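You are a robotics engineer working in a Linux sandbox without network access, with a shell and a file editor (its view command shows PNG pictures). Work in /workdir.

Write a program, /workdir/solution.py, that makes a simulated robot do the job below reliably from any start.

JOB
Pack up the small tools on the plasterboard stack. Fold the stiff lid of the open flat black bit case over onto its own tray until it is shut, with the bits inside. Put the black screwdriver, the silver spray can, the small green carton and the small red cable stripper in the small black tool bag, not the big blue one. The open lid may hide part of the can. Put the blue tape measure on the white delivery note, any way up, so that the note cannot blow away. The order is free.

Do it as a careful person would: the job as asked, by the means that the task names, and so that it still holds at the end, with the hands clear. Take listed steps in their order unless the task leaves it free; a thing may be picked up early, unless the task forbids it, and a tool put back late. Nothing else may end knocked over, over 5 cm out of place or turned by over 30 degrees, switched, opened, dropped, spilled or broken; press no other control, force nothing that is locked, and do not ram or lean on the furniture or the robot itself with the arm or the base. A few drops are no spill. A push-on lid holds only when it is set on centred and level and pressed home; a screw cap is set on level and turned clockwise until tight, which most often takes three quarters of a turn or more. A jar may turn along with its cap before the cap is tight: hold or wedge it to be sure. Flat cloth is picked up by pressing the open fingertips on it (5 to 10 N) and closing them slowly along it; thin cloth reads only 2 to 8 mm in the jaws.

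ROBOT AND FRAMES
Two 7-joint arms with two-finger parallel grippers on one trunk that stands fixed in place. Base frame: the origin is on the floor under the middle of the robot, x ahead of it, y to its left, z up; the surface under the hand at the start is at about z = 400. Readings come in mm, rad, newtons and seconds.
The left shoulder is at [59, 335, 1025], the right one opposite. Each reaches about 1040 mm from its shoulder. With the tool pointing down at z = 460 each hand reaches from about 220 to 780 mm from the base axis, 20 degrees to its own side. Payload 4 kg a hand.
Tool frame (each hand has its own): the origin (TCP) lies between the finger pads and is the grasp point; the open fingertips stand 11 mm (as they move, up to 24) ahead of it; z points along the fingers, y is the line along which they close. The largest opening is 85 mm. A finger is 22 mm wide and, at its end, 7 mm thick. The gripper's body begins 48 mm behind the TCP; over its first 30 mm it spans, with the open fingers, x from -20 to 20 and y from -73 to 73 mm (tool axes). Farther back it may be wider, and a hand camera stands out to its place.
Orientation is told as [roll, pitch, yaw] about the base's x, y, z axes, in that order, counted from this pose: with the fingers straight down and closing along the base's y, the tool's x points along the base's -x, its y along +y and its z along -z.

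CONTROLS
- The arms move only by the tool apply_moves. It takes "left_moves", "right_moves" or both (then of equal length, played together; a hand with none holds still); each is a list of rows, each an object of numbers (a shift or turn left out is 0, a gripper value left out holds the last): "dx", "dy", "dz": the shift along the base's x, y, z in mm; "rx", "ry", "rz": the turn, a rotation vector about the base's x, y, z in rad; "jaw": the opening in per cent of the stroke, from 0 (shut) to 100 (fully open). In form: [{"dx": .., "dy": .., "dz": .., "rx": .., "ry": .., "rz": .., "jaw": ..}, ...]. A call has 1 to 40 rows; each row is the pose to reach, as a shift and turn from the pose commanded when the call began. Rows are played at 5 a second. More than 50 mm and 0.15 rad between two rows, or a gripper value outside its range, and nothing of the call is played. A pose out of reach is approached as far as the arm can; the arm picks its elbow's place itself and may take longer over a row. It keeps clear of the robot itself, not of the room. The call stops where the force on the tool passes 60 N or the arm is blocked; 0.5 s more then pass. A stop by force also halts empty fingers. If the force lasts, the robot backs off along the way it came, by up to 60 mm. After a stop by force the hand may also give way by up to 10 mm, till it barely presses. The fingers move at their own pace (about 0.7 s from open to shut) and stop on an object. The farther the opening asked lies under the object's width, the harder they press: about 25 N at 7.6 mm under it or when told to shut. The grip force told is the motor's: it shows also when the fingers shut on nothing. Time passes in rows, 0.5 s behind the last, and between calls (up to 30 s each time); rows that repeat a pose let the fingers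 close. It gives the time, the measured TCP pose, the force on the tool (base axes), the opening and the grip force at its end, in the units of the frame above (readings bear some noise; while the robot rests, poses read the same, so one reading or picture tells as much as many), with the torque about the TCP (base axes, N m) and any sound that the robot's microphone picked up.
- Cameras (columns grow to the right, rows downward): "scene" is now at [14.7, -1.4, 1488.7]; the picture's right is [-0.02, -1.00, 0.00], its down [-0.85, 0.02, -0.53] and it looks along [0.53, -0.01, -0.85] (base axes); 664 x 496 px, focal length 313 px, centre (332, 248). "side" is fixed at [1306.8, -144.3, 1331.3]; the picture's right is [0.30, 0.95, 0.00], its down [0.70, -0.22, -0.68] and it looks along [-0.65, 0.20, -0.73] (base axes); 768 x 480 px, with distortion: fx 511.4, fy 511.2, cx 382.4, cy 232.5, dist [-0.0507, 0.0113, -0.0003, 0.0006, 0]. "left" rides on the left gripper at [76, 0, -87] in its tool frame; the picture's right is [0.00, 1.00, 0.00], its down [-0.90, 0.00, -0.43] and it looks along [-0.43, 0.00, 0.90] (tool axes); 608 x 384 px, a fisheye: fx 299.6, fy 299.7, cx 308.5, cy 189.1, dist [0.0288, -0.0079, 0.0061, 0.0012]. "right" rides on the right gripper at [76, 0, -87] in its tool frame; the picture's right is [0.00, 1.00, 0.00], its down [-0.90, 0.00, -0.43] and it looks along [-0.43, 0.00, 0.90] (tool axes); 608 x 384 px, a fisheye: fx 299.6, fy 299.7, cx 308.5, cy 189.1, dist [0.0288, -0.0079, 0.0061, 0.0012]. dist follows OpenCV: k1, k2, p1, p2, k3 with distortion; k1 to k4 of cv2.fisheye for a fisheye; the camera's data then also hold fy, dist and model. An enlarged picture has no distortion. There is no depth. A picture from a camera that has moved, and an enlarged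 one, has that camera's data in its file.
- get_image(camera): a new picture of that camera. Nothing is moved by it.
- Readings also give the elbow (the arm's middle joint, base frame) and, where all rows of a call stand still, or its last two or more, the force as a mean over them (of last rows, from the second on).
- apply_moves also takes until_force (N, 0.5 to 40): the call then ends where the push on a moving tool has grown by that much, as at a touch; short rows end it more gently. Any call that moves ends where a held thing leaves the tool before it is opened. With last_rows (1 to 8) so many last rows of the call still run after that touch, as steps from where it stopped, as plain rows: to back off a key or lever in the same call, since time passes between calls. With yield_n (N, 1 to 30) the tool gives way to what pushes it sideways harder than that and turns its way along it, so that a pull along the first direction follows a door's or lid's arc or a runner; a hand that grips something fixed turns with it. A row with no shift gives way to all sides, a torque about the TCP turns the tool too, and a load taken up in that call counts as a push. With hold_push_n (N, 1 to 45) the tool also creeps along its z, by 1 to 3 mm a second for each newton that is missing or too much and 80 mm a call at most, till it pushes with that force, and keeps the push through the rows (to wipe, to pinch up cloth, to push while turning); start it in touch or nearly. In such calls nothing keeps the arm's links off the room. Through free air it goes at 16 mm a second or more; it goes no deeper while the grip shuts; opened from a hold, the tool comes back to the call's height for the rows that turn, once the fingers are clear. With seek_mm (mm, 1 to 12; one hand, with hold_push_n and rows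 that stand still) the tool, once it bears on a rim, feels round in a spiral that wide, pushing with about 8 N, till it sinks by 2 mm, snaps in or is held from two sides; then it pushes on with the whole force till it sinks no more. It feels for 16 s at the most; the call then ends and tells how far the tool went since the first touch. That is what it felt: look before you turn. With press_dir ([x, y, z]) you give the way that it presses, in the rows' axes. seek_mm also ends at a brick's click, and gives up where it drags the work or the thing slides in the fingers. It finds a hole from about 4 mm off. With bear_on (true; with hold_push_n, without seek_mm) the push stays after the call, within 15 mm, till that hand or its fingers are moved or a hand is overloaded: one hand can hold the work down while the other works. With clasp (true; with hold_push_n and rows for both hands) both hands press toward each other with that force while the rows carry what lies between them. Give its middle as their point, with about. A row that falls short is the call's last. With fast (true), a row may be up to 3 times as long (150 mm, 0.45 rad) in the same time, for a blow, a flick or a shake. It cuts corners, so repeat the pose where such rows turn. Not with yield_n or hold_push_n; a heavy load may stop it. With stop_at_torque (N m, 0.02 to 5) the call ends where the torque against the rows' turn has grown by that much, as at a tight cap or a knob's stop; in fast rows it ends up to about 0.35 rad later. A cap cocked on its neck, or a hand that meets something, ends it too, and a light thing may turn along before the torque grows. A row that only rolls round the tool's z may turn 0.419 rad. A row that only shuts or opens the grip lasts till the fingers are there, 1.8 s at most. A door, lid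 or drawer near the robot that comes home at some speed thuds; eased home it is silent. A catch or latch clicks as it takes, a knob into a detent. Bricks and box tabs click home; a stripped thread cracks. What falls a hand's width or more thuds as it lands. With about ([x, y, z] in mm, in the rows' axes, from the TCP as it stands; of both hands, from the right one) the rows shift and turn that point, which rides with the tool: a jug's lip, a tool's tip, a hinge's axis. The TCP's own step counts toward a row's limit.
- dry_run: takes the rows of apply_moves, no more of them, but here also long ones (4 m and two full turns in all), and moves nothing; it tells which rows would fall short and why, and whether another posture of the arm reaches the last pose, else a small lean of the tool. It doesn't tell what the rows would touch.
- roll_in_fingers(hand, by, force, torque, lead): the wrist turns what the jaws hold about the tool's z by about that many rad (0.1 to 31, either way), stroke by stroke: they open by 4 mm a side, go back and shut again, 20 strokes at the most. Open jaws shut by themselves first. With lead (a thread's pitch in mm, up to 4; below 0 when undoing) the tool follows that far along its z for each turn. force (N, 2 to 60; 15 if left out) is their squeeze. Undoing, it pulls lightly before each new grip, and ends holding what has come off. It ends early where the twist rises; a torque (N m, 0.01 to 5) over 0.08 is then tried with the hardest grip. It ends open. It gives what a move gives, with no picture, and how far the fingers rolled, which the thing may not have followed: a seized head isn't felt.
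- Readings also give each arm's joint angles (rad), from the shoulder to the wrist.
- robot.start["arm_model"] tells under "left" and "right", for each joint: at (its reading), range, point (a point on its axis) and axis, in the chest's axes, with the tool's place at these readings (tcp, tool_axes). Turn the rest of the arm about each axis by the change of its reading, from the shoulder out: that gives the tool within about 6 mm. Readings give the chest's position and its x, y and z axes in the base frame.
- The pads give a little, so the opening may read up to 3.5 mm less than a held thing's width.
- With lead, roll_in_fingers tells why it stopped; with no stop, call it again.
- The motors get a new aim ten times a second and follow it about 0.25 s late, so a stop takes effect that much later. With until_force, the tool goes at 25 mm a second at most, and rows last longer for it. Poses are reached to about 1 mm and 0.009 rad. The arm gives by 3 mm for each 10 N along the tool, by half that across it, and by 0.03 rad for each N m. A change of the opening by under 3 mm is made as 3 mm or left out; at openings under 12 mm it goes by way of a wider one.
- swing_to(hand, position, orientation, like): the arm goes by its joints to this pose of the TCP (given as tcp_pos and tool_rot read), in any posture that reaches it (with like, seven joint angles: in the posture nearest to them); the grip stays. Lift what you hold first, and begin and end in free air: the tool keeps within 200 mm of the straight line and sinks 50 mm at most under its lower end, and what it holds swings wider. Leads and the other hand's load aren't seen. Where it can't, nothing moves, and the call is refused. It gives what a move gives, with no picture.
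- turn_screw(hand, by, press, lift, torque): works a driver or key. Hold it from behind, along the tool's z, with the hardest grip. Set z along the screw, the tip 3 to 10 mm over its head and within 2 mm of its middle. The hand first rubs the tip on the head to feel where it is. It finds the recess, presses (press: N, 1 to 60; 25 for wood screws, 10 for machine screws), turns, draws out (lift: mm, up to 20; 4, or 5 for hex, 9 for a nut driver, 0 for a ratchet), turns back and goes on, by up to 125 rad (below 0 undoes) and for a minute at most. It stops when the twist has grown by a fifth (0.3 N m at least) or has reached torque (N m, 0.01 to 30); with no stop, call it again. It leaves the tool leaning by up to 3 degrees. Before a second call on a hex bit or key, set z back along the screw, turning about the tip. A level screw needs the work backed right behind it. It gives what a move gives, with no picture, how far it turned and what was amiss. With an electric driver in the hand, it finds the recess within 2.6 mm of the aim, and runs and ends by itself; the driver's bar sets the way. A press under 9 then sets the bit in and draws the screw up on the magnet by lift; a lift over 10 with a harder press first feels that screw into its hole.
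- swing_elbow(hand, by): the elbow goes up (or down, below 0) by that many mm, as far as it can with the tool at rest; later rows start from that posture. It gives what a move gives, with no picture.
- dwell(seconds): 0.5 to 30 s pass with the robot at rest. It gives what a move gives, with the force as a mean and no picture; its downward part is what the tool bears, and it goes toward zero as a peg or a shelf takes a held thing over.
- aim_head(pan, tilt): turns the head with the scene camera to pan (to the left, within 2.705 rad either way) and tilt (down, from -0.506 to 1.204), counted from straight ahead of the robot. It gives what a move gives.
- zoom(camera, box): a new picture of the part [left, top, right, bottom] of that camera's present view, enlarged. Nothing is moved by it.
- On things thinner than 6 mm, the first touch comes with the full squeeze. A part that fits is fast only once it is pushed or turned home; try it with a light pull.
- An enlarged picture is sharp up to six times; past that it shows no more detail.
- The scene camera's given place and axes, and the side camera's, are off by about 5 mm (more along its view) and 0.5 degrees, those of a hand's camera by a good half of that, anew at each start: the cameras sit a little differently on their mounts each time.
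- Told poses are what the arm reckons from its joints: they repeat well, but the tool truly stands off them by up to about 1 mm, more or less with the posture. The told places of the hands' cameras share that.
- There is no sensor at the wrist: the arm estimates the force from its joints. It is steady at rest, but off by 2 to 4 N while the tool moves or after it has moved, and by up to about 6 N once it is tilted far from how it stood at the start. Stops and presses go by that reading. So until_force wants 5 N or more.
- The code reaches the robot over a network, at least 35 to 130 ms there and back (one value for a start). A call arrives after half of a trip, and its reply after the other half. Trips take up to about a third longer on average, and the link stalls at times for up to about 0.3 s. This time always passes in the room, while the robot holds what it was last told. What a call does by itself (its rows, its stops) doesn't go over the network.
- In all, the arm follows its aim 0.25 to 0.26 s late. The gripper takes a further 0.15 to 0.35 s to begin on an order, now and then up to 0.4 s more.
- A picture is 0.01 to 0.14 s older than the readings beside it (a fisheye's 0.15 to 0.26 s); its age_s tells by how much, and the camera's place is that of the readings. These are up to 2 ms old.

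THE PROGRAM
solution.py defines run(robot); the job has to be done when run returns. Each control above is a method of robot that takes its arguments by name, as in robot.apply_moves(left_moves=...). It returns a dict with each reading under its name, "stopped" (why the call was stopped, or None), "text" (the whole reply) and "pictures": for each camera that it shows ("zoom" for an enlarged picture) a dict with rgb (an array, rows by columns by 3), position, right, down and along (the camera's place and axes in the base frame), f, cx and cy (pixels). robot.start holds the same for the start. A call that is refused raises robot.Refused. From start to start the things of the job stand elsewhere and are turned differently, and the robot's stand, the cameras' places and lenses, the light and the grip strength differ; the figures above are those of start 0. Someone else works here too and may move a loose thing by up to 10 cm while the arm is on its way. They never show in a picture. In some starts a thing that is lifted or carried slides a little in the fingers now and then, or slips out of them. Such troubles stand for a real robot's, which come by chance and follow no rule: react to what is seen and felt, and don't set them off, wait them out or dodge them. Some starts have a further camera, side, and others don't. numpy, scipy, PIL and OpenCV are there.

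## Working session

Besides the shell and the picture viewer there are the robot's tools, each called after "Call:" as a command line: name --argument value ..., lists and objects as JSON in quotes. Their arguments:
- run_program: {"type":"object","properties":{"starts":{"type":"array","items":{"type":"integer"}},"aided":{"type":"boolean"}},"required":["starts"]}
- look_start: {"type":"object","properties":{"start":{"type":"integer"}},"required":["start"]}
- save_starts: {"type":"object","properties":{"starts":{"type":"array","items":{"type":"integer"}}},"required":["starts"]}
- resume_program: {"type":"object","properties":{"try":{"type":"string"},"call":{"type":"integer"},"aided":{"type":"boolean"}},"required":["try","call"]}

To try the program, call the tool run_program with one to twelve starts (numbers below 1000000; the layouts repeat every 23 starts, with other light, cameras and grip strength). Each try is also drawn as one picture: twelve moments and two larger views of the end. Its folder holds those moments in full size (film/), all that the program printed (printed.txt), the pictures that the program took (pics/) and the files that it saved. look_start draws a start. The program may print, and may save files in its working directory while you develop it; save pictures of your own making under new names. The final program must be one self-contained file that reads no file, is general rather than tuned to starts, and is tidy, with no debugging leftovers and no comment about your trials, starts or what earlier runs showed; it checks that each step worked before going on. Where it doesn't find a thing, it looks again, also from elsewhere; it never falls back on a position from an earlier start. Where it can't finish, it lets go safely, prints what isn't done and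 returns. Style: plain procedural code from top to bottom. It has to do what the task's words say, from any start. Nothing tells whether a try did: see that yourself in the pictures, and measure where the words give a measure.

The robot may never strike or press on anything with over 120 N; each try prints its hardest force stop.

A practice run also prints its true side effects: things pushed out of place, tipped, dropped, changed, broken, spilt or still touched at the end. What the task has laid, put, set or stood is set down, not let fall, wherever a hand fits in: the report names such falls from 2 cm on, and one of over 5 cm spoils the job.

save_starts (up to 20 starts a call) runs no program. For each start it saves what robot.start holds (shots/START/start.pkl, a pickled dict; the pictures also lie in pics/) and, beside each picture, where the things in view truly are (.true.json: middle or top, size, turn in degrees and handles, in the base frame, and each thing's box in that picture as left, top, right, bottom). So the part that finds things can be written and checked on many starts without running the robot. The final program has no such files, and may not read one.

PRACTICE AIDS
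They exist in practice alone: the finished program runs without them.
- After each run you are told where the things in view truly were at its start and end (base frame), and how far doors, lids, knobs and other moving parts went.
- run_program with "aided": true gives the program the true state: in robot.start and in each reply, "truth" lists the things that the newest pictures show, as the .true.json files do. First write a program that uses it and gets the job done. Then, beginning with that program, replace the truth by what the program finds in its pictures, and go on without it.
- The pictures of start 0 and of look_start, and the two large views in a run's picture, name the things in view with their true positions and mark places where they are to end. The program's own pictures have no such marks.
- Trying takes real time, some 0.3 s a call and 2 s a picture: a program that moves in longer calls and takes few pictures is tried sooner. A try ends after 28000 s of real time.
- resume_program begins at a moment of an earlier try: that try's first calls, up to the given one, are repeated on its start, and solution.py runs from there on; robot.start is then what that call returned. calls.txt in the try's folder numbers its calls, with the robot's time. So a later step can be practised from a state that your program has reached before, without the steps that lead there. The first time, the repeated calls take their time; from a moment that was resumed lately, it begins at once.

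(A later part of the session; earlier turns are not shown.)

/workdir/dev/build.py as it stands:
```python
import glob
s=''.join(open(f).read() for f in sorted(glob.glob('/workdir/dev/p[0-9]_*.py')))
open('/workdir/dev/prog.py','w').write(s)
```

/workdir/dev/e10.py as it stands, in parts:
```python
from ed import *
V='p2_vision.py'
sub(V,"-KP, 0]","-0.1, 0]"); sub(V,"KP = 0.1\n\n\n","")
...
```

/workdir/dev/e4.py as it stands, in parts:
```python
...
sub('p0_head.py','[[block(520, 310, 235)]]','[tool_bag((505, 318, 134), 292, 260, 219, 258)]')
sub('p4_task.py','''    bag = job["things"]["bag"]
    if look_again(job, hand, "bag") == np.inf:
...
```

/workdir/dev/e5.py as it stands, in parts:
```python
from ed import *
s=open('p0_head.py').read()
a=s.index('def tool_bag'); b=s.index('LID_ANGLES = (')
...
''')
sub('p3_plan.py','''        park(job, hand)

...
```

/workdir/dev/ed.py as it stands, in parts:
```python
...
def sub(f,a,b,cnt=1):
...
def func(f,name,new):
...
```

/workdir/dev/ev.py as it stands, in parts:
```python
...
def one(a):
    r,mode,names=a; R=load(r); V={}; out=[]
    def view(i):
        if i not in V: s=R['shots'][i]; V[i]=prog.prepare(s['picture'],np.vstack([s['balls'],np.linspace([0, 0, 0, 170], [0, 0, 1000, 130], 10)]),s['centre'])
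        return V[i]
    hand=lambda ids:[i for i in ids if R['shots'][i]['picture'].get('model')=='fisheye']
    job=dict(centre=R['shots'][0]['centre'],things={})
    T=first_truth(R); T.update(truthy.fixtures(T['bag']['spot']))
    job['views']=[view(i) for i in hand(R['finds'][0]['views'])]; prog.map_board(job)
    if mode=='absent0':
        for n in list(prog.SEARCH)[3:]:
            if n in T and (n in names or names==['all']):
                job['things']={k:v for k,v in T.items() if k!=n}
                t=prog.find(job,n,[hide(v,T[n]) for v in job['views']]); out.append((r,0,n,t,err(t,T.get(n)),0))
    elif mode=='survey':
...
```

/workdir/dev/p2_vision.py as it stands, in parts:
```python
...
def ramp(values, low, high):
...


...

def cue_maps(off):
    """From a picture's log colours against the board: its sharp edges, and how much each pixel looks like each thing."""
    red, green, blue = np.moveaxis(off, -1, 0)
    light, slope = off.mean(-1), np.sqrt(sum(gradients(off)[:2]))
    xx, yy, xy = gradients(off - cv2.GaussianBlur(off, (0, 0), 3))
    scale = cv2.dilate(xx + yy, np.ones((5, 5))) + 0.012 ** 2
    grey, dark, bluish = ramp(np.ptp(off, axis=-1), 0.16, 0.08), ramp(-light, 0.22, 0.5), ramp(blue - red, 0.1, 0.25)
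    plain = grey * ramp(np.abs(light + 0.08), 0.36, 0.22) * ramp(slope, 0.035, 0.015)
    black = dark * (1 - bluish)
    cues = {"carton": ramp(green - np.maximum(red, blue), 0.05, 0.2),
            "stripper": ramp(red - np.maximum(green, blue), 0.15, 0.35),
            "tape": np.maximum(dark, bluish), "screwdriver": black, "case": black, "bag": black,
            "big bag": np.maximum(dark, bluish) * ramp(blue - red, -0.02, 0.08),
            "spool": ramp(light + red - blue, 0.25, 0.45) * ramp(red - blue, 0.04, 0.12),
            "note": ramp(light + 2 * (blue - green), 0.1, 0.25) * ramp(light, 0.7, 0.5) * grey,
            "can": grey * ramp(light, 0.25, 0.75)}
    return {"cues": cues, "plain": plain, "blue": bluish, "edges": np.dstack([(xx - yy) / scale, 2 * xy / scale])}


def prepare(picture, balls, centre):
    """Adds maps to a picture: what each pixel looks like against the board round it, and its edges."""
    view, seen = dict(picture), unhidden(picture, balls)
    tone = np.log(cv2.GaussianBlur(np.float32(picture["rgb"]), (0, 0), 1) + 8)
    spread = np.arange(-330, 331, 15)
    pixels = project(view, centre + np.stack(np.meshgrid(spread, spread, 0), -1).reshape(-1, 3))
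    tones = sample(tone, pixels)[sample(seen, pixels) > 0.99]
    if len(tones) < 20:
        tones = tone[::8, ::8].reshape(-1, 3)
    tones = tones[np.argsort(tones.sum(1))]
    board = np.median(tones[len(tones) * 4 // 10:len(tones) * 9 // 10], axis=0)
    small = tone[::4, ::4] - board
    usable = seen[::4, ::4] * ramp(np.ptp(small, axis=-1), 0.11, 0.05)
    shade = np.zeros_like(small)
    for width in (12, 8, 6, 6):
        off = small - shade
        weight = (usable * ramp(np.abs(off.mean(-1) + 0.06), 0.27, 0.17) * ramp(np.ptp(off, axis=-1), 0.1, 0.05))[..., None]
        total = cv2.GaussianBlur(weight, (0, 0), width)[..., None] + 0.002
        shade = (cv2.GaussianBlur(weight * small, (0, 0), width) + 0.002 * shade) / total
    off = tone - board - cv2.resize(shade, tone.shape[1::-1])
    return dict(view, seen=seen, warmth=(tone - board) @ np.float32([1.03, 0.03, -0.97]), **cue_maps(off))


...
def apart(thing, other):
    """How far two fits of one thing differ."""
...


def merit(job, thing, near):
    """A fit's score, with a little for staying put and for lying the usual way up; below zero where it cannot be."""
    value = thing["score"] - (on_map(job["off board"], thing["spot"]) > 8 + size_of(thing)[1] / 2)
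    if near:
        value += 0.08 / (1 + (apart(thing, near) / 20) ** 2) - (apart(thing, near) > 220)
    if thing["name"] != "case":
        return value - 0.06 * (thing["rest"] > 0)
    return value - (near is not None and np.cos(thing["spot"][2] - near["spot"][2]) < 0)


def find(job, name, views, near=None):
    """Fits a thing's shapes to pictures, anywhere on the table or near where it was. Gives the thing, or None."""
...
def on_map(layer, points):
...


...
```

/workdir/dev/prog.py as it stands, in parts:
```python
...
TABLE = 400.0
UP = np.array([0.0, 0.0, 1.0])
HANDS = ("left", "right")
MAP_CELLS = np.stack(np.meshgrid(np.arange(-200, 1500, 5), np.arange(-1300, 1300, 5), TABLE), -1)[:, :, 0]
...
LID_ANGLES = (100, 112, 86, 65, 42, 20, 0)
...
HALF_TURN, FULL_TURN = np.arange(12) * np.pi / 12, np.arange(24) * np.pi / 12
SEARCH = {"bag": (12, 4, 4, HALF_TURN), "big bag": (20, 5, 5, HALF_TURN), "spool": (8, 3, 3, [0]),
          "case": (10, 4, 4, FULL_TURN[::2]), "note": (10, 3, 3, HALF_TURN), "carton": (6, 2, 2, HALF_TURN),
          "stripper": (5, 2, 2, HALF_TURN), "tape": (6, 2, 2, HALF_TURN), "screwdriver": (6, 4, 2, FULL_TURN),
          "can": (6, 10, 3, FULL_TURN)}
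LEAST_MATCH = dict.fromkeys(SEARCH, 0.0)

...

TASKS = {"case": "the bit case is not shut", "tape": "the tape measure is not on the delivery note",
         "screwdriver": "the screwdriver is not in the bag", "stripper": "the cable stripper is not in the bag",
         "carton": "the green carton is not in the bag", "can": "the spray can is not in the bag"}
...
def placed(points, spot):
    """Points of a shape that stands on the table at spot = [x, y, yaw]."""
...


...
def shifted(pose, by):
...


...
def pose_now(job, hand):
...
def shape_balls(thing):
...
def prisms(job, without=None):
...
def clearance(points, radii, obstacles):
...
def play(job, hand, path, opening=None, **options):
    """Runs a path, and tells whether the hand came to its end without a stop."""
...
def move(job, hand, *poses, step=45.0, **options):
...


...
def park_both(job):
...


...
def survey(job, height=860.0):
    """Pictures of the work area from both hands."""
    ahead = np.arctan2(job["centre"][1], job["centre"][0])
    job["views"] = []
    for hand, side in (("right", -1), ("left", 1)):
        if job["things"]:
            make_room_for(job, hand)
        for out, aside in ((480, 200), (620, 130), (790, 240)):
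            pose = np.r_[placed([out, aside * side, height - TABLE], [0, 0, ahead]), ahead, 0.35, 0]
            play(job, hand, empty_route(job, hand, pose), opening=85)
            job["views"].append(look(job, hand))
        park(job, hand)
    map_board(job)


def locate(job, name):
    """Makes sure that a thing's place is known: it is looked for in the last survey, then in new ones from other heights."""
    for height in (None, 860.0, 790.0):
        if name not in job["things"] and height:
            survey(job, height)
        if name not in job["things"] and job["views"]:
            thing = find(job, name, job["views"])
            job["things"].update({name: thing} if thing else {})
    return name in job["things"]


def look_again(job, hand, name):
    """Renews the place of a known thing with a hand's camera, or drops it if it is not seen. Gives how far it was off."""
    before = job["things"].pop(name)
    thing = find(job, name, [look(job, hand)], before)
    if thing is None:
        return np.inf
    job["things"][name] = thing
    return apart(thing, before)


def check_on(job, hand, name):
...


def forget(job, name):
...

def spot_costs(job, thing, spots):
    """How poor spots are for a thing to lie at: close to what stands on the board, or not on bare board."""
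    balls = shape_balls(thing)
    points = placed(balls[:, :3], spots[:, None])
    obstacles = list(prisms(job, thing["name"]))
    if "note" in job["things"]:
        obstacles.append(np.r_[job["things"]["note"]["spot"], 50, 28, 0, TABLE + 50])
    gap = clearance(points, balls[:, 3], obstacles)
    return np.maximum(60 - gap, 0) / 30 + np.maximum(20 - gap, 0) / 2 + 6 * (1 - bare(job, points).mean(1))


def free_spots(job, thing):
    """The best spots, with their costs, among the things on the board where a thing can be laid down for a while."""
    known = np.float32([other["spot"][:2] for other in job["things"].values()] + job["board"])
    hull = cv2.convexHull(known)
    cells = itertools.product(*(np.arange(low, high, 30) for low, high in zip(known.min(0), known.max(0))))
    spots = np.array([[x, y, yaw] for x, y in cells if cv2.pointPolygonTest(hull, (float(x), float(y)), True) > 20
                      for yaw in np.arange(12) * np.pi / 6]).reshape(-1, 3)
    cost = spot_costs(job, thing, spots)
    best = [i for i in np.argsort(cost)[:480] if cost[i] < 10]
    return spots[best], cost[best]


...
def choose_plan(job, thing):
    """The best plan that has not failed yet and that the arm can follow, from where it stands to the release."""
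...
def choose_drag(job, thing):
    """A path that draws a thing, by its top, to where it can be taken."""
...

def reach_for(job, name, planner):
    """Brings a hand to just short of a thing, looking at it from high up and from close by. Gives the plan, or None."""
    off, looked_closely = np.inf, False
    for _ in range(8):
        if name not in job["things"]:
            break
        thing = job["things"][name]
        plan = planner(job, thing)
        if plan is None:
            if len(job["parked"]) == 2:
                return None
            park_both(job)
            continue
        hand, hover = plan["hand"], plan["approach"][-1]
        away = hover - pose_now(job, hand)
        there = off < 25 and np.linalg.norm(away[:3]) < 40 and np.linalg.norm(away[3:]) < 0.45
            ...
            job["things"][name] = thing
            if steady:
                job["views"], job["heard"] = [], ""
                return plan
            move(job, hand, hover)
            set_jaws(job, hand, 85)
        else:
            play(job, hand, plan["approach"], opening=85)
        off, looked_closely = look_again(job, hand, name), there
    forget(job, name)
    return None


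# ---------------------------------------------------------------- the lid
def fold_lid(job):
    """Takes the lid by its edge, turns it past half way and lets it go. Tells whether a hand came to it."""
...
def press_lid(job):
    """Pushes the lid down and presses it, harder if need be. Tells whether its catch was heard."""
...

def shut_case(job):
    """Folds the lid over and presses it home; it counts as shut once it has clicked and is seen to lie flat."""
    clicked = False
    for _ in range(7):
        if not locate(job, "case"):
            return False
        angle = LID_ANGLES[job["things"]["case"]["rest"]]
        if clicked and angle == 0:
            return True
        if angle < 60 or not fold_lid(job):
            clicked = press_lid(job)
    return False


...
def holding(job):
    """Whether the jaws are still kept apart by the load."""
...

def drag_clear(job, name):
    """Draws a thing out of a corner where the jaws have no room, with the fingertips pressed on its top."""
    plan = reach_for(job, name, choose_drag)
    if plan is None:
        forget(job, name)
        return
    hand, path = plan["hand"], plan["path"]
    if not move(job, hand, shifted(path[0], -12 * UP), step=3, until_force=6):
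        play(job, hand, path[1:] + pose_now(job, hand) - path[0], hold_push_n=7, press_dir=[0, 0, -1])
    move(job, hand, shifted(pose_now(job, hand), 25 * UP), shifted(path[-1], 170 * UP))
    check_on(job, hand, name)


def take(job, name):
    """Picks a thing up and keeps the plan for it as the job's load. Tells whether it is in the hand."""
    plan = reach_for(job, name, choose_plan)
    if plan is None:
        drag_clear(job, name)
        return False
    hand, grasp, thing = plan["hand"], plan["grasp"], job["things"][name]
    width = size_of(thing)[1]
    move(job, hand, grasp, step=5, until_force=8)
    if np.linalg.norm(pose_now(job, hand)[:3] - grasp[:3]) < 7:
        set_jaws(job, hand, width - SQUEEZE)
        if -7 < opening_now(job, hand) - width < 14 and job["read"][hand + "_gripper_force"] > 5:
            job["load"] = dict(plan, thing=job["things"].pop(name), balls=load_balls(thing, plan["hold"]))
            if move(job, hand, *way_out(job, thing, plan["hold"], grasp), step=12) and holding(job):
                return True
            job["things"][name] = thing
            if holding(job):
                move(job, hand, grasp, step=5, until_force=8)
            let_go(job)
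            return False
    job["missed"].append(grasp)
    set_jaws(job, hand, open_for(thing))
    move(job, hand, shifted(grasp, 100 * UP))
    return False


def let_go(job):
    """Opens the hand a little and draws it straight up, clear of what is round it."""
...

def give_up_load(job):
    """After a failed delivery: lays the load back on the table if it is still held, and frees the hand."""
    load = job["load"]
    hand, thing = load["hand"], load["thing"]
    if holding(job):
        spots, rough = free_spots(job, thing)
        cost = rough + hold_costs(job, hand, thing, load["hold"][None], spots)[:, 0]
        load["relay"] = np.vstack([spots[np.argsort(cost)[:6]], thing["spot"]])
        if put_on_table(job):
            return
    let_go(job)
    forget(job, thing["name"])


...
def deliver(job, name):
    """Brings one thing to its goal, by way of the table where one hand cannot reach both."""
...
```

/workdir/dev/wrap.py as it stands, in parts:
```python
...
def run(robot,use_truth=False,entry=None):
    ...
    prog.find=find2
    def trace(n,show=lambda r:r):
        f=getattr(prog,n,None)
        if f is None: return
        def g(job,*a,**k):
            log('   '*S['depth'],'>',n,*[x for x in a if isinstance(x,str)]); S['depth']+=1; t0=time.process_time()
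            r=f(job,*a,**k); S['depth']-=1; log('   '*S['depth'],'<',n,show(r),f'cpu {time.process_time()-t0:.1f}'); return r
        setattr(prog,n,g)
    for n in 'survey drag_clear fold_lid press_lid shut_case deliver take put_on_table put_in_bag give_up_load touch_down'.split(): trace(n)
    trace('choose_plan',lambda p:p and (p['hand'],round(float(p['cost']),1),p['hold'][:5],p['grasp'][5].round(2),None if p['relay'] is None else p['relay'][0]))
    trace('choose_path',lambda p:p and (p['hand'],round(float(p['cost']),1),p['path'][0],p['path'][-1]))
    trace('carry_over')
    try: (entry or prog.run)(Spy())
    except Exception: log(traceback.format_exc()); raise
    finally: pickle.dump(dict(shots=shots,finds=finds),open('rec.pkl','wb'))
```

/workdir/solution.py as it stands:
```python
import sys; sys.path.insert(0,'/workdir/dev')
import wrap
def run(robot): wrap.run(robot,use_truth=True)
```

View /workdir/view/a.png

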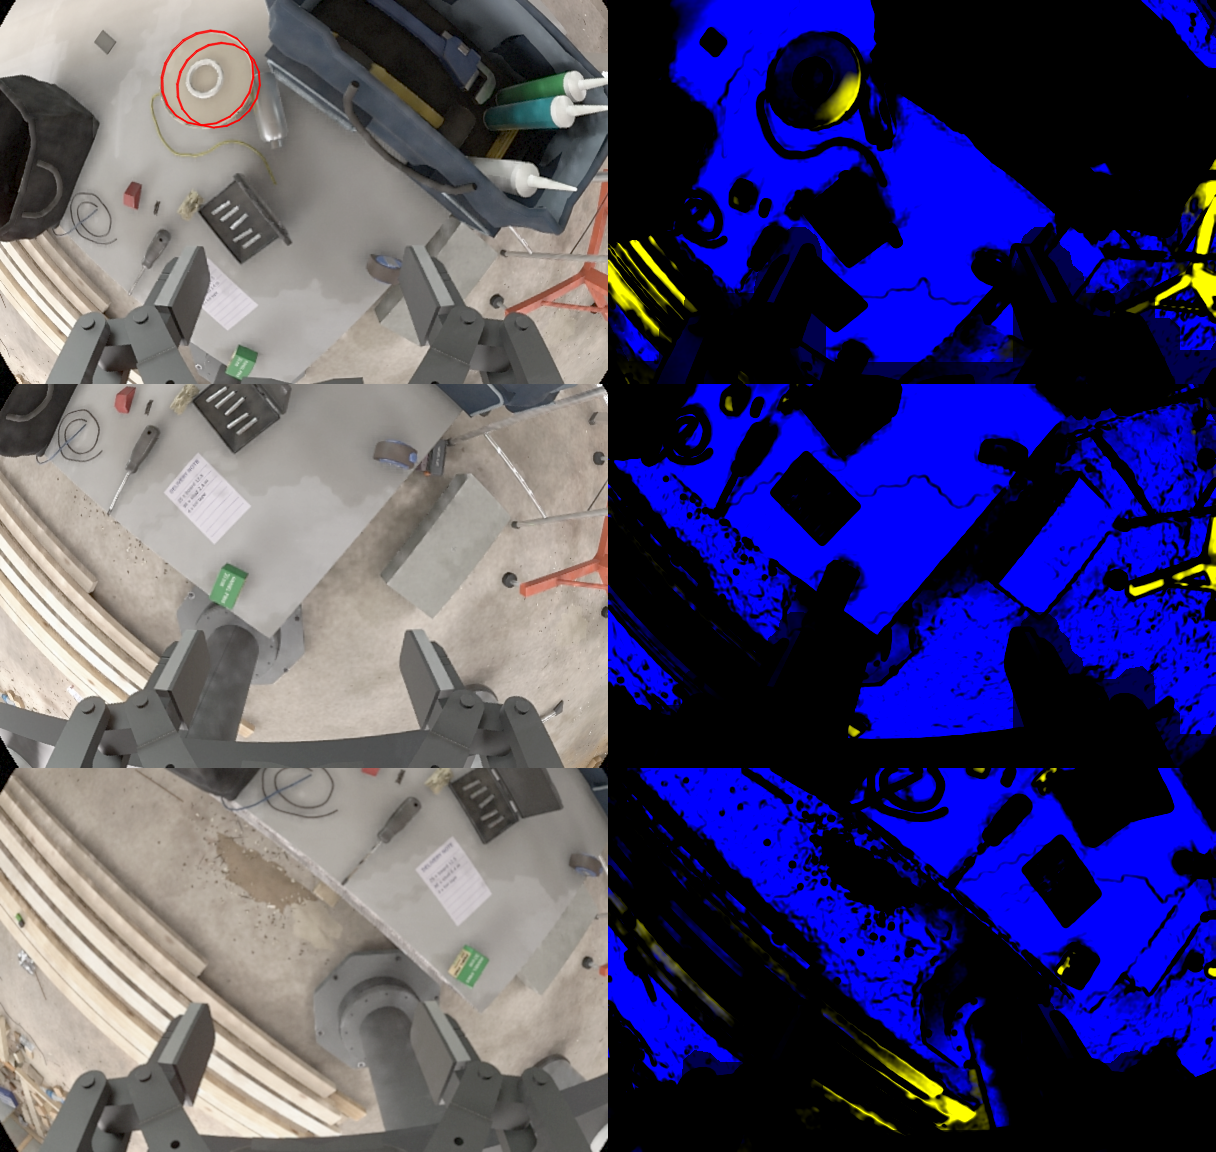

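```bash
cd /workdir/dev; cp p3_plan.py old/p3_plan_b.py; cp p4_task.py old/p4_task_b.py; cat > e11.py <<'E'
from ed import *
H,V,P,T='p0_head.py','p2_vision.py','p3_plan.py','p4_task.py'
sub(H,'LEAST_MATCH = dict.fromkeys(SEARCH, 0.0)','''LEAST_MATCH = {"bag": 0.2, "big bag": 0.15, "spool": 0.08, "case": 0.27, "note": 0.35, "carton": 0.12,
               "stripper": 0.2, "tape": 0.28, "screwdriver": 0.2, "can": 0.11}''')
sub(V,"def cue_maps(off):","def cue_maps(off, warmth):")
sub(V,'''"spool": ramp(light + red - blue, 0.25, 0.45) * ramp(red - blue, 0.04, 0.12),''','''"spool": ramp(warmth, 0.05, 0.12) * ramp(light, -0.2, 0),''')
sub(V,'''    return {"cues": cues, "plain": plain, "blue": bluish, "edges": np.dstack([(xx - yy) / scale, 2 * xy / scale])}''',
'''    return {"cues": cues, "plain": plain, "blue": bluish, "warmth": warmth,
            "edges": np.dstack([(xx - yy) / scale, 2 * xy / scale])}''')
sub(V,"    return dict(view, seen=seen, warmth=(tone - board) @ np.float32([1.03, 0.03, -0.97]), **cue_maps(off))",
"    return dict(view, seen=seen, **cue_maps(off, (tone - board) @ np.float32([1.03, 0.03, -0.97])))")
sub(V,'''    if near:
        value +=''','''    value -= 0.03 * sum(other["name"] == thing["name"] and apart(thing, other) < 30 for other in job["unconfirmed"])
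    if near:
        value +=''')
sub(P,'''        for out, aside in ((480, 200), (620, 130), (790, 240)):
            pose = np.r_[placed([out, aside * side, height - TABLE], [0, 0, ahead]), ahead, 0.35, 0]''',
'''        for out, aside, pitch in ((460, 190, 0.12), (620, 130, 0.35), (790, 240, 0.35)):
            pose = np.r_[placed([out, aside * side, height - TABLE], [0, 0, ahead]), ahead, pitch, 0]''')
sub(P,'''def locate(job, name):''','''def take_stock(job):
    """A new survey, and from it the places of all things that are not in the bag yet."""
    survey(job)
    for name in SEARCH:
        if name not in job["done"] & set(TO_PACK):
            before = job["things"].pop(name, None)
            thing = before and find(job, name, job["views"], before) or find(job, name, job["views"])
            job["things"].update({name: thing} if thing else {})


def locate(job, name):''')
sub(P,'''    if thing is None:
        return np.inf
    job["things"][name] = thing''','''    if thing is None:
        return np.inf
    job["things"][name] = thing''')
func(P,'spot_costs','''def spot_costs(job, thing, spots):
    """How poor spots are for a thing to lie at: close to what stands on the board, or not on bare board."""
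    balls = shape_balls(thing)
    points = placed(balls[:, :3], spots[:, None])
    obstacles = list(prisms(job, thing["name"]))
    if "note" in job["things"]:
        obstacles.append(np.r_[job["things"]["note"]["spot"], 50, 28, 0, TABLE + 50])
    gap, room = clearance(points, balls[:, 3], obstacles), on_map(job["room"], points)
    return (np.maximum(60 - gap, 0) / 30 + np.maximum(20 - gap, 0) / 2 + 10 * (room < 3).mean(1)
            + 5 * np.maximum(1 - room.min(1) / 25, 0) ** 2 + on_map(job["off board"], points).max(1))
''')
func(P,'free_spots','''def free_spots(job, thing):
    """The best spots, with their costs, within reach of both arms where a thing can be laid down for a while."""
    cells = MAP_CELLS[::4, ::4][job["room"][::4, ::4] > 12]
    far = np.max([np.linalg.norm((cells - job["shoulder"][hand])[:, :2], axis=1) for hand in HANDS], axis=0)
    spots = np.array([[x, y, yaw] for x, y, _ in cells[(far < 900) & (cells[:, 0] > 250)]
                      for yaw in HALF_TURN]).reshape(-1, 3)
    cost = spot_costs(job, thing, spots)
    best = np.argsort(cost)[:400]
    return np.vstack([spots[best], spots[best] + np.pi * UP]), np.tile(cost[best], 2)
''')
sub(P,'''def reach_for(job, name, planner):''','''def choose_plan_or_drag(job, thing):
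    return choose_plan(job, thing) or choose_drag(job, thing)


def reach_for(job, name, planner):''')
sub(P,'''        if name not in job["things"]:
            break
        thing = job["things"][name]
        plan = planner''','''        thing = job["things"][name]
        plan = planner''')
sub(P,'''        off, looked_closely = look_again(job, hand, name), there
    forget''','''        off, looked_closely = look_again(job, hand, name), there
        if name not in job["things"]:
            job["unconfirmed"].append(thing)
            break
    forget''')
sub(H,'TASKS = {"case"','TO_PACK = ("stripper", "screwdriver", "can", "carton")\nTASKS = {"case"')
func(T,'shut_case','''def shut_case(job):
    """Folds the lid over and presses it home; it counts as shut once it has clicked and is seen to lie down."""
    for _ in range(6):
        if not locate(job, "case"):
            return False
        angle = LID_ANGLES[job["things"]["case"]["rest"]]
        if job["clicked"] and angle <= 20:
            return True
        if angle < 60 or not fold_lid(job):
            job["clicked"] = "case" in job["things"] and press_lid(job)
    return False
''')
func(T,'drag_clear','''def drag_clear(job, name, plan):
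    """Draws a thing out of a corner where the jaws have no room, with the fingertips pressed on its top."""
    hand, path = plan["hand"], plan["path"]
    if not move(job, hand, shifted(path[0], -12 * UP), step=3, until_force=6):
        play(job, hand, path[1:] + pose_now(job, hand) - path[0], hold_push_n=7, press_dir=[0, 0, -1])
    move(job, hand, shifted(pose_now(job, hand), 25 * UP), shifted(path[-1], 170 * UP))
    check_on(job, hand, name)
''')
sub(T,'''    plan = reach_for(job, name, choose_plan)
    if plan is None:
        drag_clear(job, name)
        return False
''','''    plan = reach_for(job, name, choose_plan)
    if plan is None and name in job["things"]:
        plan = reach_for(job, name, choose_plan_or_drag)
    if plan is None:
        forget(job, name)
        return False
    if "path" in plan:
        drag_clear(job, name, plan)
        return False
''')
func(T,'run','''def see_to(job, name):
    """Does one part of the job, or only checks it if it is done. After an error it puts down what it holds."""
    if name in job["done"] and name in TO_PACK:
        return
    job["done"].discard(name)
    try:
        if shut_case(job) if name == "case" else deliver(job, name):
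            job["done"].add(name)
    except Exception as error:
        print("Interrupted at the", name + ":", error)
        if job["load"]:
            put_down_here(job)
        forget(job, name)


def run(robot):
    start = robot.start
    job = {"robot": robot, "read": dict(start), "heard": "", "parked": set(), "load": None,
           "views": [], "things": {}, "unconfirmed": [], "missed": [],
           "clicked": False, "packed": np.zeros((0, 3)), "done": set(),
           "shoulder": {hand: np.add(start["chest position"], start["arm_model"][hand]["point"][1]) for hand in HANDS},
           "centre": np.add(start["left_tcp_pos"], start["right_tcp_pos"]) * [0.5, 0.5, 0] + TABLE * UP}
    try:
        for names in (("case", "tape", "stripper", "screwdriver"), ("can", "carton"), TASKS):
            take_stock(job)
            for obstacle in ("big bag", "spool"):
                locate(job, obstacle)
            for name in names:
                see_to(job, name)
        park_both(job)
    except Exception as error:
        print("Stopped early:", error)
    for name, complaint in TASKS.items():
        if name not in job["done"]:
            print("Not done:", complaint)
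''')
sub(T,'''def give_up_load(job):''','''def put_down_here(job):
    """The last resort: lowers the load straight down till it bears on something, and lets it go."""
    hand = job["load"]["hand"]
    if holding(job):
        now = pose_now(job, hand)
        move(job, hand, np.r_[now[:2], TABLE + job["load"]["hold"][2] - 10, now[3:]], step=4, until_force=6)
    let_go(job)


def give_up_load(job):''')
sub(T,'''            return
    let_go(job)
    forget(job, thing["name"])''','''            return
    put_down_here(job)
    forget(job, thing["name"])''')
E
python3 e11.py; python3 build.py; sed -i "s/job=dict(centre=R\['shots'\]\[0\]\['centre'\],things={})/job=dict(centre=R['shots'][0]['centre'],things={},unconfirmed=[])/" ev.py;  python3 ev.py survey spool '01[123]*'; python3 - <<'E'
from ed import *
sub('wrap.py',"for n in 'survey drag_clear","for n in 'take_stock put_down_here survey drag_clear")
E
cat offplan.py summ.sh; grep -n "def put_down_here" -A8 prog.py
```

```text
spool       12/16 mean [ 1.3  3.5 -0. ] sd [3.2 1.7 0. ] score [0.26 0.29 0.38] cpu 0.6
     spool 011_start11 0 [-2. 10.  0.  0.] 0.36
     spool 011_start14 0 [4. 8. 0. 0.] 0.38
     spool 012_start13 0 [10.  2.  0.  0.] 0.33
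     spool 013_start13 0 [9. 2. 0. 0.] 0.33
import sys,pickle,json,glob,time; sys.path.insert(0,'/workdir/dev')
from prog import *
import truthy
np.set_printoptions(suppress=True,precision=2,linewidth=200)
def job_for(s):
    start=pickle.load(open(f'/workdir/shots/{s}/start.pkl','rb')); T={}
    for f in glob.glob(f'/workdir/shots/{s}/pics/*.true.json'): T.update(truthy.convert(json.load(open(f))['things']))
    if 'bag' not in T: T['bag']=dict(name='bag',rest=0,spot=np.r_[T['can']['spot'][:2]+[-24,552],np.radians(-39)])
    T.update(truthy.fixtures(T['bag']['spot']))
    return {"robot": None, "read": dict(start), "things": T, "views": [], "parked": set(), "load": None,"packed":np.zeros((0,3)),"missed":[],"heard":"", "board": [t['spot'][:2] for t in T.values()],
           "shoulder": {hand: np.add(start["chest position"], start["arm_model"][hand]["point"][1]) for hand in HANDS}}
if __name__=='__main__':
  for s in map(int,sys.argv[1:]):
    job=job_for(s); job['parked']={'left','right'}; import prog; prog.in_reach=lambda *a:True; p=choose_fold(job,job['things']['case']); print('==',s,p['hand'],round(p['cost'],1),p['path'][0],p['path'][-1]); job['things']['case']['rest']=6
    for n in ("tape", "screwdriver", "stripper", "carton", "can"):
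        t0=time.time(); th=job['things'][n]; P=plans_for(job,th)
        if not P: print(n,'NONE'); continue
        p=P[0]; g=goal_poses(job,th,p)[0]; bag=job['things']['bag']['spot']; gr=p['grasp']
        print(f"{n[:6]:6} {p['hand']:5} {p['cost']:.1f} n={len(P)}",p['hold'][[0,2,3,4]],gr[5].round(2),'relay' if p['relay'] is not None else '',p['relay'][0] if p['relay'] is not None else np.r_[turned(g[:3]-bag*[1,1,0],-bag[2]),wrap(g[3]-bag[2]),g[4:]],(way_out(job,th,p['hold'],gr)[1]-gr)[:2].round(),f'{time.time()-t0:.1f}s')
        if n=='tape': th['spot']=job['things']['note']['spot']
        else: job['things'].pop(n)
for r in "$@"; do echo -n "$(basename $r)"; awk '/> deliver/{printf " | %s:",substr($3,1,4)} /< touch_down/{printf " %.0f",$3} /give_up_load None/{printf " GIVEUP"} /< take False/{printf " TAKEFAIL"} /> survey/{printf " S"} /< shut_case/{printf " case:%s",$3}' $r/log.txt; echo; done
1206:def put_down_here(job):
1207-    """The last resort: lowers the load straight down till it bears on something, and lets it go."""
1208-    hand = job["load"]["hand"]
1209-    if holding(job):
1210-        now = pose_now(job, hand)
1211-        move(job, hand, np.r_[now[:2], TABLE + job["load"]["hold"][2] - 10, now[3:]], step=4, until_force=6)
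1212-    let_go(job)
1213-
1214-
```

```bash
cd /workdir/dev; sed -i 's/"spool": 0.08/"spool": 0.14/' p0_head.py; python3 build.py; sed -i 's/use_truth=True/use_truth=False/' ../solution.py
```

```text
(no output)
```

Call:
run_program --starts '[23,25]' --aided true

```text
start 23: the program ran to its end; ended at 471 s after 247 calls; force stops 0; side effects: none; picture: runs/014_start23/film.png
truly, at the start (base frame, mm): bit case lid middle [644.0, -178.0, 468.0], turned to 100.0 degrees (shut 0.0, open 110.0); flat screwdriver middle [530.0, 106.0, 415.0], turned -45.0 degrees; small tool bag top [784.0, 357.0, 421.0], turned -39.0 degrees; silicone spray can middle [808.0, -195.0, 426.0], turned -81.0 degrees; cable stripper middle [682.0, 41.0, 413.0], turned 45.0 degrees; panel pins box middle [319.0, -131.0, 420.0], turned -98.0 degrees; tape measure middle [558.0, -310.0, 433.0], turned 58.0 degrees; delivery note middle [438.0, -42.0, 400.0], its own corners [[348.0, -49.0, 400.0], [415.0, -130.0, 400.0], [529.0, -36.0, 400.0], [462.0, 45.0, 400.0]], 100% lying open; frame sealant cartridge middle [681.0, -557.0, 570.0], turned -5.0 degrees
truly, at the end (base frame, mm): bit case lid middle [599.0, -110.0, 419.0], turned to -0.0 degrees (shut 0.0, open 110.0); flat screwdriver middle [820.0, 367.0, 462.0], turned 114.0 degrees; small tool bag top [784.0, 357.0, 421.0], turned -39.0 degrees; silicone spray can middle [750.0, 397.0, 474.0], turned -153.0 degrees; cable stripper middle [771.0, 363.0, 434.0], turned -39.0 degrees; panel pins box middle [872.0, 373.0, 462.0], turned -39.0 degrees; tape measure middle [443.0, -35.0, 434.0], turned 99.0 degrees; delivery note middle [438.0, -42.0, 400.0], its own corners [[348.0, -49.0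, 400.0], [415.0, -130.0, 400.0], [529.0, -36.0, 400.0], [462.0, 45.0, 400.0]], 100% lying open
truly, parts that move: bit case lid turns from 0 (shut) to 110 (open) degrees: 100 at the start, -0 to 101.9 on the way, -0 at the end

start 25: the program ran to its end; ended at 523 s after 284 calls; force stops 0; side effects: none; picture: runs/014_start25/film.png
truly, at the start (base frame, mm): bit case lid middle [581.0, 229.0, 468.0], turned to 100.0 degrees (shut 0.0, open 110.0); flat screwdriver middle [300.0, 350.0, 415.0], turned 0.0 degrees; small tool bag top [302.0, 707.0, 421.0], turned 6.0 degrees; silicone spray can middle [709.0, 334.0, 426.0], turned -36.0 degrees; cable stripper middle [504.0, 537.0, 413.0], turned -100.0 degrees; panel pins box middle [352.0, -57.0, 420.0], turned -163.0 degrees; tape measure middle [536.0, 68.0, 433.0], turned -78.0 degrees; delivery note middle [340.0, 180.0, 400.0], its own corners [[281.0, 111.0, 400.0], [385.0, 101.0, 400.0], [399.0, 249.0, 400.0], [295.0, 259.0, 400.0]], 100% lying open
truly, at the end (base frame, mm): bit case lid middle [504.0, 245.0, 419.0], turned to -0.0 degrees (shut 0.0, open 110.0); flat screwdriver middle [302.0, 697.0, 440.0], turned -1.0 degrees; silicone spray can middle [267.0, 715.0, 471.0], turned 87.0 degrees; cable stripper middle [252.0, 649.0, 437.0], turned 2.0 degrees; panel pins box middle [377.0, 664.0, 461.0], turned -13.0 degrees; tape measure middle [341.0, 185.0, 433.0], turned -66.0 degrees; delivery note middle [339.0, 180.0, 400.0], its own corners [[280.0, 112.0, 400.0], [384.0, 102.0, 400.0], [399.0, 249.0, 400.0], [294.0, 259.0, 400.0]], 100% lying open
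truly, parts that move: bit case lid turns from 0 (shut) to 110 (open) degrees: 100 at the start, -0 to 100.6 on the way, -0 at the end
```

```bash
cd /workdir; bash dev/summ.sh runs/014_*; grep -v '^ *#' runs/014_start23/log.txt | sed 's/array//g; s/np.float64//g' | cut -c1-170
```

```text
014_start23 S case:True | tape: 1 | stri: 30 31 22 29 24 | scre: 36 37 S | can: 19 25 | cart: 68 S case:True | tape:
014_start25 S S S case:True | tape: 1 | stri: 15 | scre: 27 22 S | can: 23 | cart: 42 40 S case:True | tape:
 > take_stock
    > survey
    < survey None cpu 0.8
    find bag [0, 1, 2, 3, 4, 5] (([788.78, 359.83,   5.6 ]), 0, (0.38)) true (([784.  , 357.  ,  -0.68]), 0) 2.7s
    find big bag [0, 1, 2, 3, 4, 5] (([ 864.27, -495.86,    0.84]), 0, (0.29)) true (([ 863.2 , -498.6 ,    0.84]), 0) 1.4s
    find spool [0, 1, 2, 3, 4, 5] (([878.15, -88.32,  -0.16]), 0, (0.42)) true (([872.39, -93.43,  -0.79]), 0) 0.7s
    find case [0, 1, 2, 3, 4, 5] (([ 603.4 , -111.74,    2.16]), 0, (0.45)) true (([ 603.18, -115.05,    2.14]), 0) 4.7s
    find note [0, 1, 2, 3, 4, 5] (([442.3 , -37.69,   0.68]), 0, (0.66)) true (([438.  , -42.  ,   0.69]), 0) 0.7s
    find carton [0, 1, 2, 3, 4, 5] (([ 315.16, -124.58,    4.58]), 0, (0.37)) true (([ 319.  , -131.  ,   -1.71]), 0) 0.7s
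    find stripper [0, 1, 2, 3, 4, 5] (([685.42,  45.04,   0.79]), 0, (0.57)) true (([682.  ,  41.  ,   0.79]), 0) 0.5s
    find tape [0, 1, 2, 3, 4, 5] (([ 559.43, -306.69,    1.03]), 0, (0.65)) true (([ 558.  , -310.  ,    1.01]), 0) 0.9s
    find screwdriver [0, 1, 2, 3, 4, 5] (([534.73, 112.01,   5.51]), 0, (0.34)) true (([530.  , 106.  ,  -0.79]), 0) 1.4s
    find can [0, 1, 2, 3, 4, 5] (([ 811.3 , -191.29,    3.28]), 0, (0.19)) true (([ 808.  , -195.  ,   -2.98]), 0) 1.5s
 < take_stock None cpu 16.0
 > shut_case
    > fold_lid
       > choose_path case
       < choose_path ('right', 0.6, ([ 648.89, -179.17,  517.39,    0.59,    0.  ,    0.17]), ([592.86, -96.12, 486.68,   0.59,   0.  ,  -0.84])) cpu 0.0
       find case [6] (([ 600.65, -112.14,    2.18]), 0, (0.49)) true (([ 603.18, -115.05,    2.14]), 0) 0.6s
       > choose_path case
       < choose_path ('right', 0.0, ([ 647.27, -178.8 ,  517.39,    0.61,    0.  ,    0.17]), ([589.86, -96.7 , 486.68,   0.61,   0.  ,  -0.84])) cpu 0.0
       find case [7] (([ 600.65, -112.14,    2.16]), 0, (0.4)) true (([ 603.18, -115.05,    2.14]), 0) 0.8s
       find case [8] (([ 598.24, -110.78,    2.18]), 4, (0.52)) true (([ 599.47, -112.2 ,    2.18]), 4) 0.7s
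    < fold_lid True cpu 2.5
    > press_lid
       > choose_path case
       < choose_path ('right', 0.2, ([ 612.44, -131.09,  518.07,   -0.96,    0.  ,    0.  ]), ([577.51, -81.13, 456.91,  -0.96,   0.  ,   0.  ])) cpu 0.1
       find case [9] (([ 602.17, -114.13,    2.2 ]), 4, (0.5)) true (([ 599.47, -112.2 ,    2.18]), 4) 0.7s
       > choose_path case
       < choose_path ('right', 0.0, ([ 616.78, -134.15,  518.07,   -0.94,    0.  ,    0.  ]), ([580.84, -84.92, 456.91,  -0.94,   0.  ,   0.  ])) cpu 0.1
       find case [10] (([ 601.22, -114.08,    2.18]), 4, (0.44)) true (([ 599.47, -112.2 ,    2.18]), 4) 0.8s
       find case [11] (([ 602.17, -114.13,    2.18]), 6, (0.53)) true (([ 599.47, -112.2 ,    2.18]), 6) 0.7s
    < press_lid True cpu 2.8
 < shut_case True cpu 5.3
 > deliver tape
    > take tape
       > choose_plan
       < choose_plan ('right', 0.1, ([ 0.  ,  0.  , 53.72,  3.14,  0.  ]), (0.0), None) cpu 0.1
       find tape [12] (([ 554.55, -309.02,    1.12]), 0, (0.46)) true (([ 558.  , -310.  ,    1.01]), 0) 0.2s
       > choose_plan
       < choose_plan ('right', 0.0, ([ 0.  ,  0.  , 53.72,  3.14,  0.  ]), (0.0), None) cpu 0.1
       find tape [13] (([ 556.57, -312.71,    0.98]), 0, (0.44)) true (([ 558.  , -310.  ,    1.01]), 0) 0.2s
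       find tape [14] (([ 555.17, -310.13,    1.1 ]), 0, (0.47)) true (([ 558.  , -310.  ,    1.01]), 0) 0.2s
       > choose_plan
       < choose_plan ('right', 0.0, ([ 0.  ,  0.  , 53.72,  3.14,  0.  ]), (0.0), None) cpu 0.1
    < take True cpu 1.3
    > put_on_table
       > carry_over
       < carry_over [442.3  -37.69 453.72  -1.41   0.     0.  ] cpu 0.0
       > touch_down
       < touch_down 1.2776494695415295 cpu 0.0
       find tape [15] (([442.64, -36.73,   1.7 ]), 0, (0.55)) true (([443.  , -35.  ,   1.73]), 0) 0.2s
    < put_on_table True cpu 0.4
    find note [16] (([439.83, -43.34,   0.68]), 0, (0.79)) true (([438.  , -42.  ,   0.69]), 0) 0.1s
 < deliver True cpu 1.9
 > deliver stripper
    > take stripper
       > choose_plan
       < choose_plan ('left', 2.0, ([-3.55,  0.  , 29.25,  0.  ,  0.37]), (0.0), None) cpu 1.0
       find stripper [17] (([679.71,  43.19,   0.79]), 0, (0.59)) true (([682.  ,  41.  ,   0.79]), 0) 0.1s
       > choose_plan
       < choose_plan ('left', 1.3, ([-3.55,  0.  , 29.25,  0.  ,  0.37]), (0.0), None) cpu 1.1
       find stripper [18] (([680.08,  45.96,   0.79]), 0, (0.49)) true (([682.  ,  41.  ,   0.79]), 0) 0.1s
    < take True cpu 2.6
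    > put_in_bag
       > carry_over
       < carry_over [840.16 343.7  450.98  -0.68   0.37   0.28] cpu 0.0
       > touch_down
       < touch_down 29.52208196585468 cpu 0.0
       > touch_down
       < touch_down 31.085366058843135 cpu 0.0
       > touch_down
       < touch_down 22.419441485856964 cpu 0.0
       > touch_down
       < touch_down 29.185366058843158 cpu 0.0
       > touch_down
       < touch_down 23.519441485856987 cpu 0.0
    < put_in_bag True cpu 0.2
 < deliver True cpu 2.8
 > deliver screwdriver
    > take screwdriver
       > choose_plan
       < choose_plan ('left', 1.4, ([-47.41,   0.  ,  28.11,   0.  ,  -0.35]), (0.0), None) cpu 0.7
       find screwdriver [19] (([534.79, 110.12,   5.53]), 0, (0.37)) true (([530.  , 106.  ,  -0.79]), 0) 0.3s
       > choose_plan
       < choose_plan ('left', 1.4, ([-47.41,   0.  ,  28.11,   0.  ,  -0.35]), (0.0), None) cpu 0.7
       find screwdriver [20] (([534.51, 111.08,   5.52]), 0, (0.32)) true (([530.  , 106.  ,  -0.79]), 0) 0.4s
    < take True cpu 2.3
    > put_in_bag
       > carry_over
       < carry_over [843.32 347.57 450.11   2.25  -0.35  -0.42] cpu 0.0
       > touch_down
       < touch_down 35.99447857373491 cpu 0.0
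       > touch_down
       < touch_down 36.63456399068161 cpu 0.0
    < put_in_bag True cpu 0.1
 < deliver True cpu 2.5
 > take_stock
    > survey
    < survey None cpu 0.8
    find bag [21, 22, 23, 24, 25, 26] (([789.71, 360.92,   5.59]), 0, (0.38)) true (([784.  , 357.  ,  -0.68]), 0) 2.1s
    find big bag [21, 22, 23, 24, 25, 26] (([ 864.27, -495.86,    0.84]), 0, (0.3)) true (([ 863.2 , -498.6 ,    0.84]), 0) 0.6s
    find spool [21, 22, 23, 24, 25, 26] (([878.81, -90.44,  -0.2 ]), 0, (0.43)) true (([872.39, -93.43,  -0.79]), 0) 0.5s
    find case [21, 22, 23, 24, 25, 26] (([ 602.09, -110.57,    2.18]), 6, (0.41)) true (([ 599.47, -112.2 ,    2.18]), 6) 3.5s
    find note [21, 22, 23, 24, 25, 26] (([442.47, -37.4 ,   0.68]), 0, (0.62)) true (([438.  , -42.  ,   0.69]), 0) 0.6s
    find carton [21, 22, 23, 24, 25, 26] (([ 316.45, -126.26,    4.61]), 0, (0.37)) true (([ 319.  , -131.  ,   -1.71]), 0) 0.8s
    find tape [21, 22, 23, 24, 25, 26] (([444.84, -30.39,   1.7 ]), 0, (0.67)) true (([443.  , -35.  ,   1.73]), 0) 0.8s
    find can [21, 22, 23, 24, 25, 26] (([ 812.77, -190.95,    3.19]), 0, (0.17)) true (([ 808.  , -195.  ,   -2.98]), 0) 2.0s
 < take_stock None cpu 11.8
 > deliver can
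    > take can
       > choose_plan
       < choose_plan ('right', 11.0, ([27.44, -0.  , 32.35,  3.14,  0.37]), (0.0), ([ 420.  , -220.  ,    1.31])) cpu 7.0
       find can [27] (([ 808.04, -194.2 ,    3.23]), 0, (0.18)) true (([ 808.  , -195.  ,   -2.98]), 0) 0.4s
       > choose_plan
       < choose_plan ('right', 9.6, ([27.44, -0.  , 32.35,  3.14,  0.37]), (0.0), ([ 420.  , -220.  ,    1.31])) cpu 6.4
       find can [28] (([ 805.42, -192.93,    3.25]), 0, (0.17)) true (([ 808.  , -195.  ,   -2.98]), 0) 0.4s
    < take True cpu 14.4
    > put_on_table
       > carry_over
       < carry_over [ 427.1  -193.5   432.35   -1.83    0.37    0.  ] cpu 0.0
       > touch_down
       < touch_down 19.050192765572888 cpu 0.0
       find can [29] (([ 417.86, -220.78,    1.31]), 0, (0.24)) true (([ 416.  , -220.  ,    1.31]), 0) 0.4s
    < put_on_table True cpu 0.6
    > take can
       > choose_plan
       < choose_plan ('left', 5.4, ([-7.05, -0.  , 32.74,  3.14,  0.14]), (0.0), None) cpu 1.4
       find can [30] (([ 422.48, -219.57,    1.29]), 0, (0.21)) true (([ 416.  , -220.  ,    1.31]), 0) 0.4s
       > choose_plan
       < choose_plan ('left', 4.6, ([-7.05, -0.  , 32.74,  3.14,  0.14]), (0.0), None) cpu 1.3
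       find can [31] (([ 421.51, -211.92,    1.28]), 0, (0.19)) true (([ 416.  , -220.  ,    1.31]), 0) 0.4s
    < take True cpu 3.7
    > put_in_bag
       > carry_over
       < carry_over [751.31 392.94 454.86  -1.11   0.14   0.07] cpu 0.0
       > touch_down
       < touch_down 25.336586245116393 cpu 0.0
    < put_in_bag True cpu 0.1
 < deliver True cpu 18.8
 > deliver carton
    > take carton
       > choose_plan
          dry: left hand would fall short: row 32, 33, 34, 35 (row 32: joint 3, 7 at its end (1 is at the shoulder); short by 8.0 mm and 1.117 rad; another posture of the
       < choose_plan ('left', 6.4, ([ 2.45,  0.  , 35.73,  0.  , -0.35]), (0.0), None) cpu 4.8
       find carton [32] (([ 323.94, -130.94,    4.56]), 0, (0.67)) true (([ 319.  , -131.  ,   -1.71]), 0) 0.2s
       > choose_plan
          dry: left hand would fall short: row 20, 21, 22, 23, 24, 25, 26 (row 20: joint 4 at its end (1 is at the shoulder); short by 34.0 mm and 4.835 rad; another post
          dry: left hand would fall short: row 20, 21, 22, 23, 24, 25 (row 20: joint 4 at its end (1 is at the shoulder); short by 38.0 mm and 5.306 rad; another posture 
          dry: left hand would fall short: row 20, 21, 22, 23, 24, 25 (row 20: joint 4 at its end (1 is at the shoulder); short by 34.0 mm and 4.433 rad; another posture 
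          dry: left hand would fall short: row 20, 21, 22, 23, 24, 25, 26 (row 20: joint 4 at its end (1 is at the shoulder); short by 35.0 mm and 5.009 rad; another post
          dry: left hand would fall short: row 20, 21, 22, 23, 24, 25 (row 20: joint 4 at its end (1 is at the shoulder); short by 38.0 mm and 5.271 rad; another posture 
          dry: left hand would fall short: row 20, 21, 22, 23, 24, 25 (row 20: joint 4 at its end (1 is at the shoulder); short by 34.0 mm and 4.625 rad; another posture 
       < choose_plan ('left', 6.8, ([-16.85,   0.  ,  35.92,   0.  ,   0.26]), (0.0), None) cpu 5.7
       find carton [33] (([ 323.94, -130.94,    4.56]), 0, (0.68)) true (([ 319.  , -131.  ,   -1.71]), 0) 0.2s
       > choose_plan
          dry: left hand would fall short: row 23, 24, 25, 26, 27, 28 (row 23: joint 7 at its end (1 is at the shoulder); short by 5.0 mm and 0.838 rad; another posture o
          dry: left hand would fall short: row 23, 24, 25, 26, 27 (row 23: joint 7 at its end (1 is at the shoulder); short by 8.0 mm and 1.082 rad; another posture of th
          dry: left hand would fall short: row 22, 23, 24, 25, 26 (row 22: joint 4 at its end (1 is at the shoulder); short by 26.0 mm and 3.351 rad; another posture of t
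          dry: left hand would fall short: row 23, 24, 25, 26, 27, 28 (row 23: joint 7 at its end (1 is at the shoulder); short by 6.0 mm and 0.873 rad; another posture o
          dry: left hand would fall short: row 23, 24, 25, 26, 27 (row 23: joint 7 at its end (1 is at the shoulder); short by 7.0 mm and 1.082 rad; another posture of th
          dry: left hand would fall short: row 22, 23, 24, 25, 26 (row 22: joint 4 at its end (1 is at the shoulder); short by 27.0 mm and 3.595 rad; another posture of t
       < choose_plan ('left', 6.8, ([-16.85,   0.  ,  35.92,   0.  ,   0.26]), (0.0), None) cpu 5.4
       find carton [34] (([ 323.52, -130.37,    4.56]), 0, (0.63)) true (([ 319.  , -131.  ,   -1.71]), 0) 0.2s
    < take True cpu 16.9
    > put_in_bag
       > carry_over
       < carry_over [830.04 346.83 460.29  -0.9    0.26   0.28] cpu 0.0
       > touch_down
       < touch_down 67.71300504692192 cpu 0.0
    < put_in_bag True cpu 0.1
 < deliver True cpu 16.9
 > take_stock
    > survey
    < survey None cpu 0.7
    find bag [35, 36, 37, 38, 39, 40] (([789.89, 358.89,   5.61]), 0, (0.38)) true (([784.  , 357.  ,  -0.68]), 0) 2.0s
    find big bag [35, 36, 37, 38, 39, 40] (([ 864.27, -495.86,    0.83]), 0, (0.3)) true (([ 863.2 , -498.6 ,    0.84]), 0) 0.6s
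    find spool [35, 36, 37, 38, 39, 40] (([879.12, -88.45,  -0.2 ]), 0, (0.43)) true (([872.39, -93.43,  -0.79]), 0) 0.4s
    find case [35, 36, 37, 38, 39, 40] (([ 602.09, -110.57,    2.18]), 6, (0.41)) true (([ 599.47, -112.2 ,    2.18]), 6) 3.0s
    find note [35, 36, 37, 38, 39, 40] (([443.16, -36.87,   0.69]), 0, (0.62)) true (([438.  , -42.  ,   0.69]), 0) 0.6s
    find tape [35, 36, 37, 38, 39, 40] (([444.84, -30.39,   1.7 ]), 0, (0.62)) true (([443.  , -35.  ,   1.73]), 0) 0.7s
 < take_stock None cpu 8.0
 > shut_case
 < shut_case True cpu 0.0
 > deliver tape
 < deliver True cpu 0.0
```

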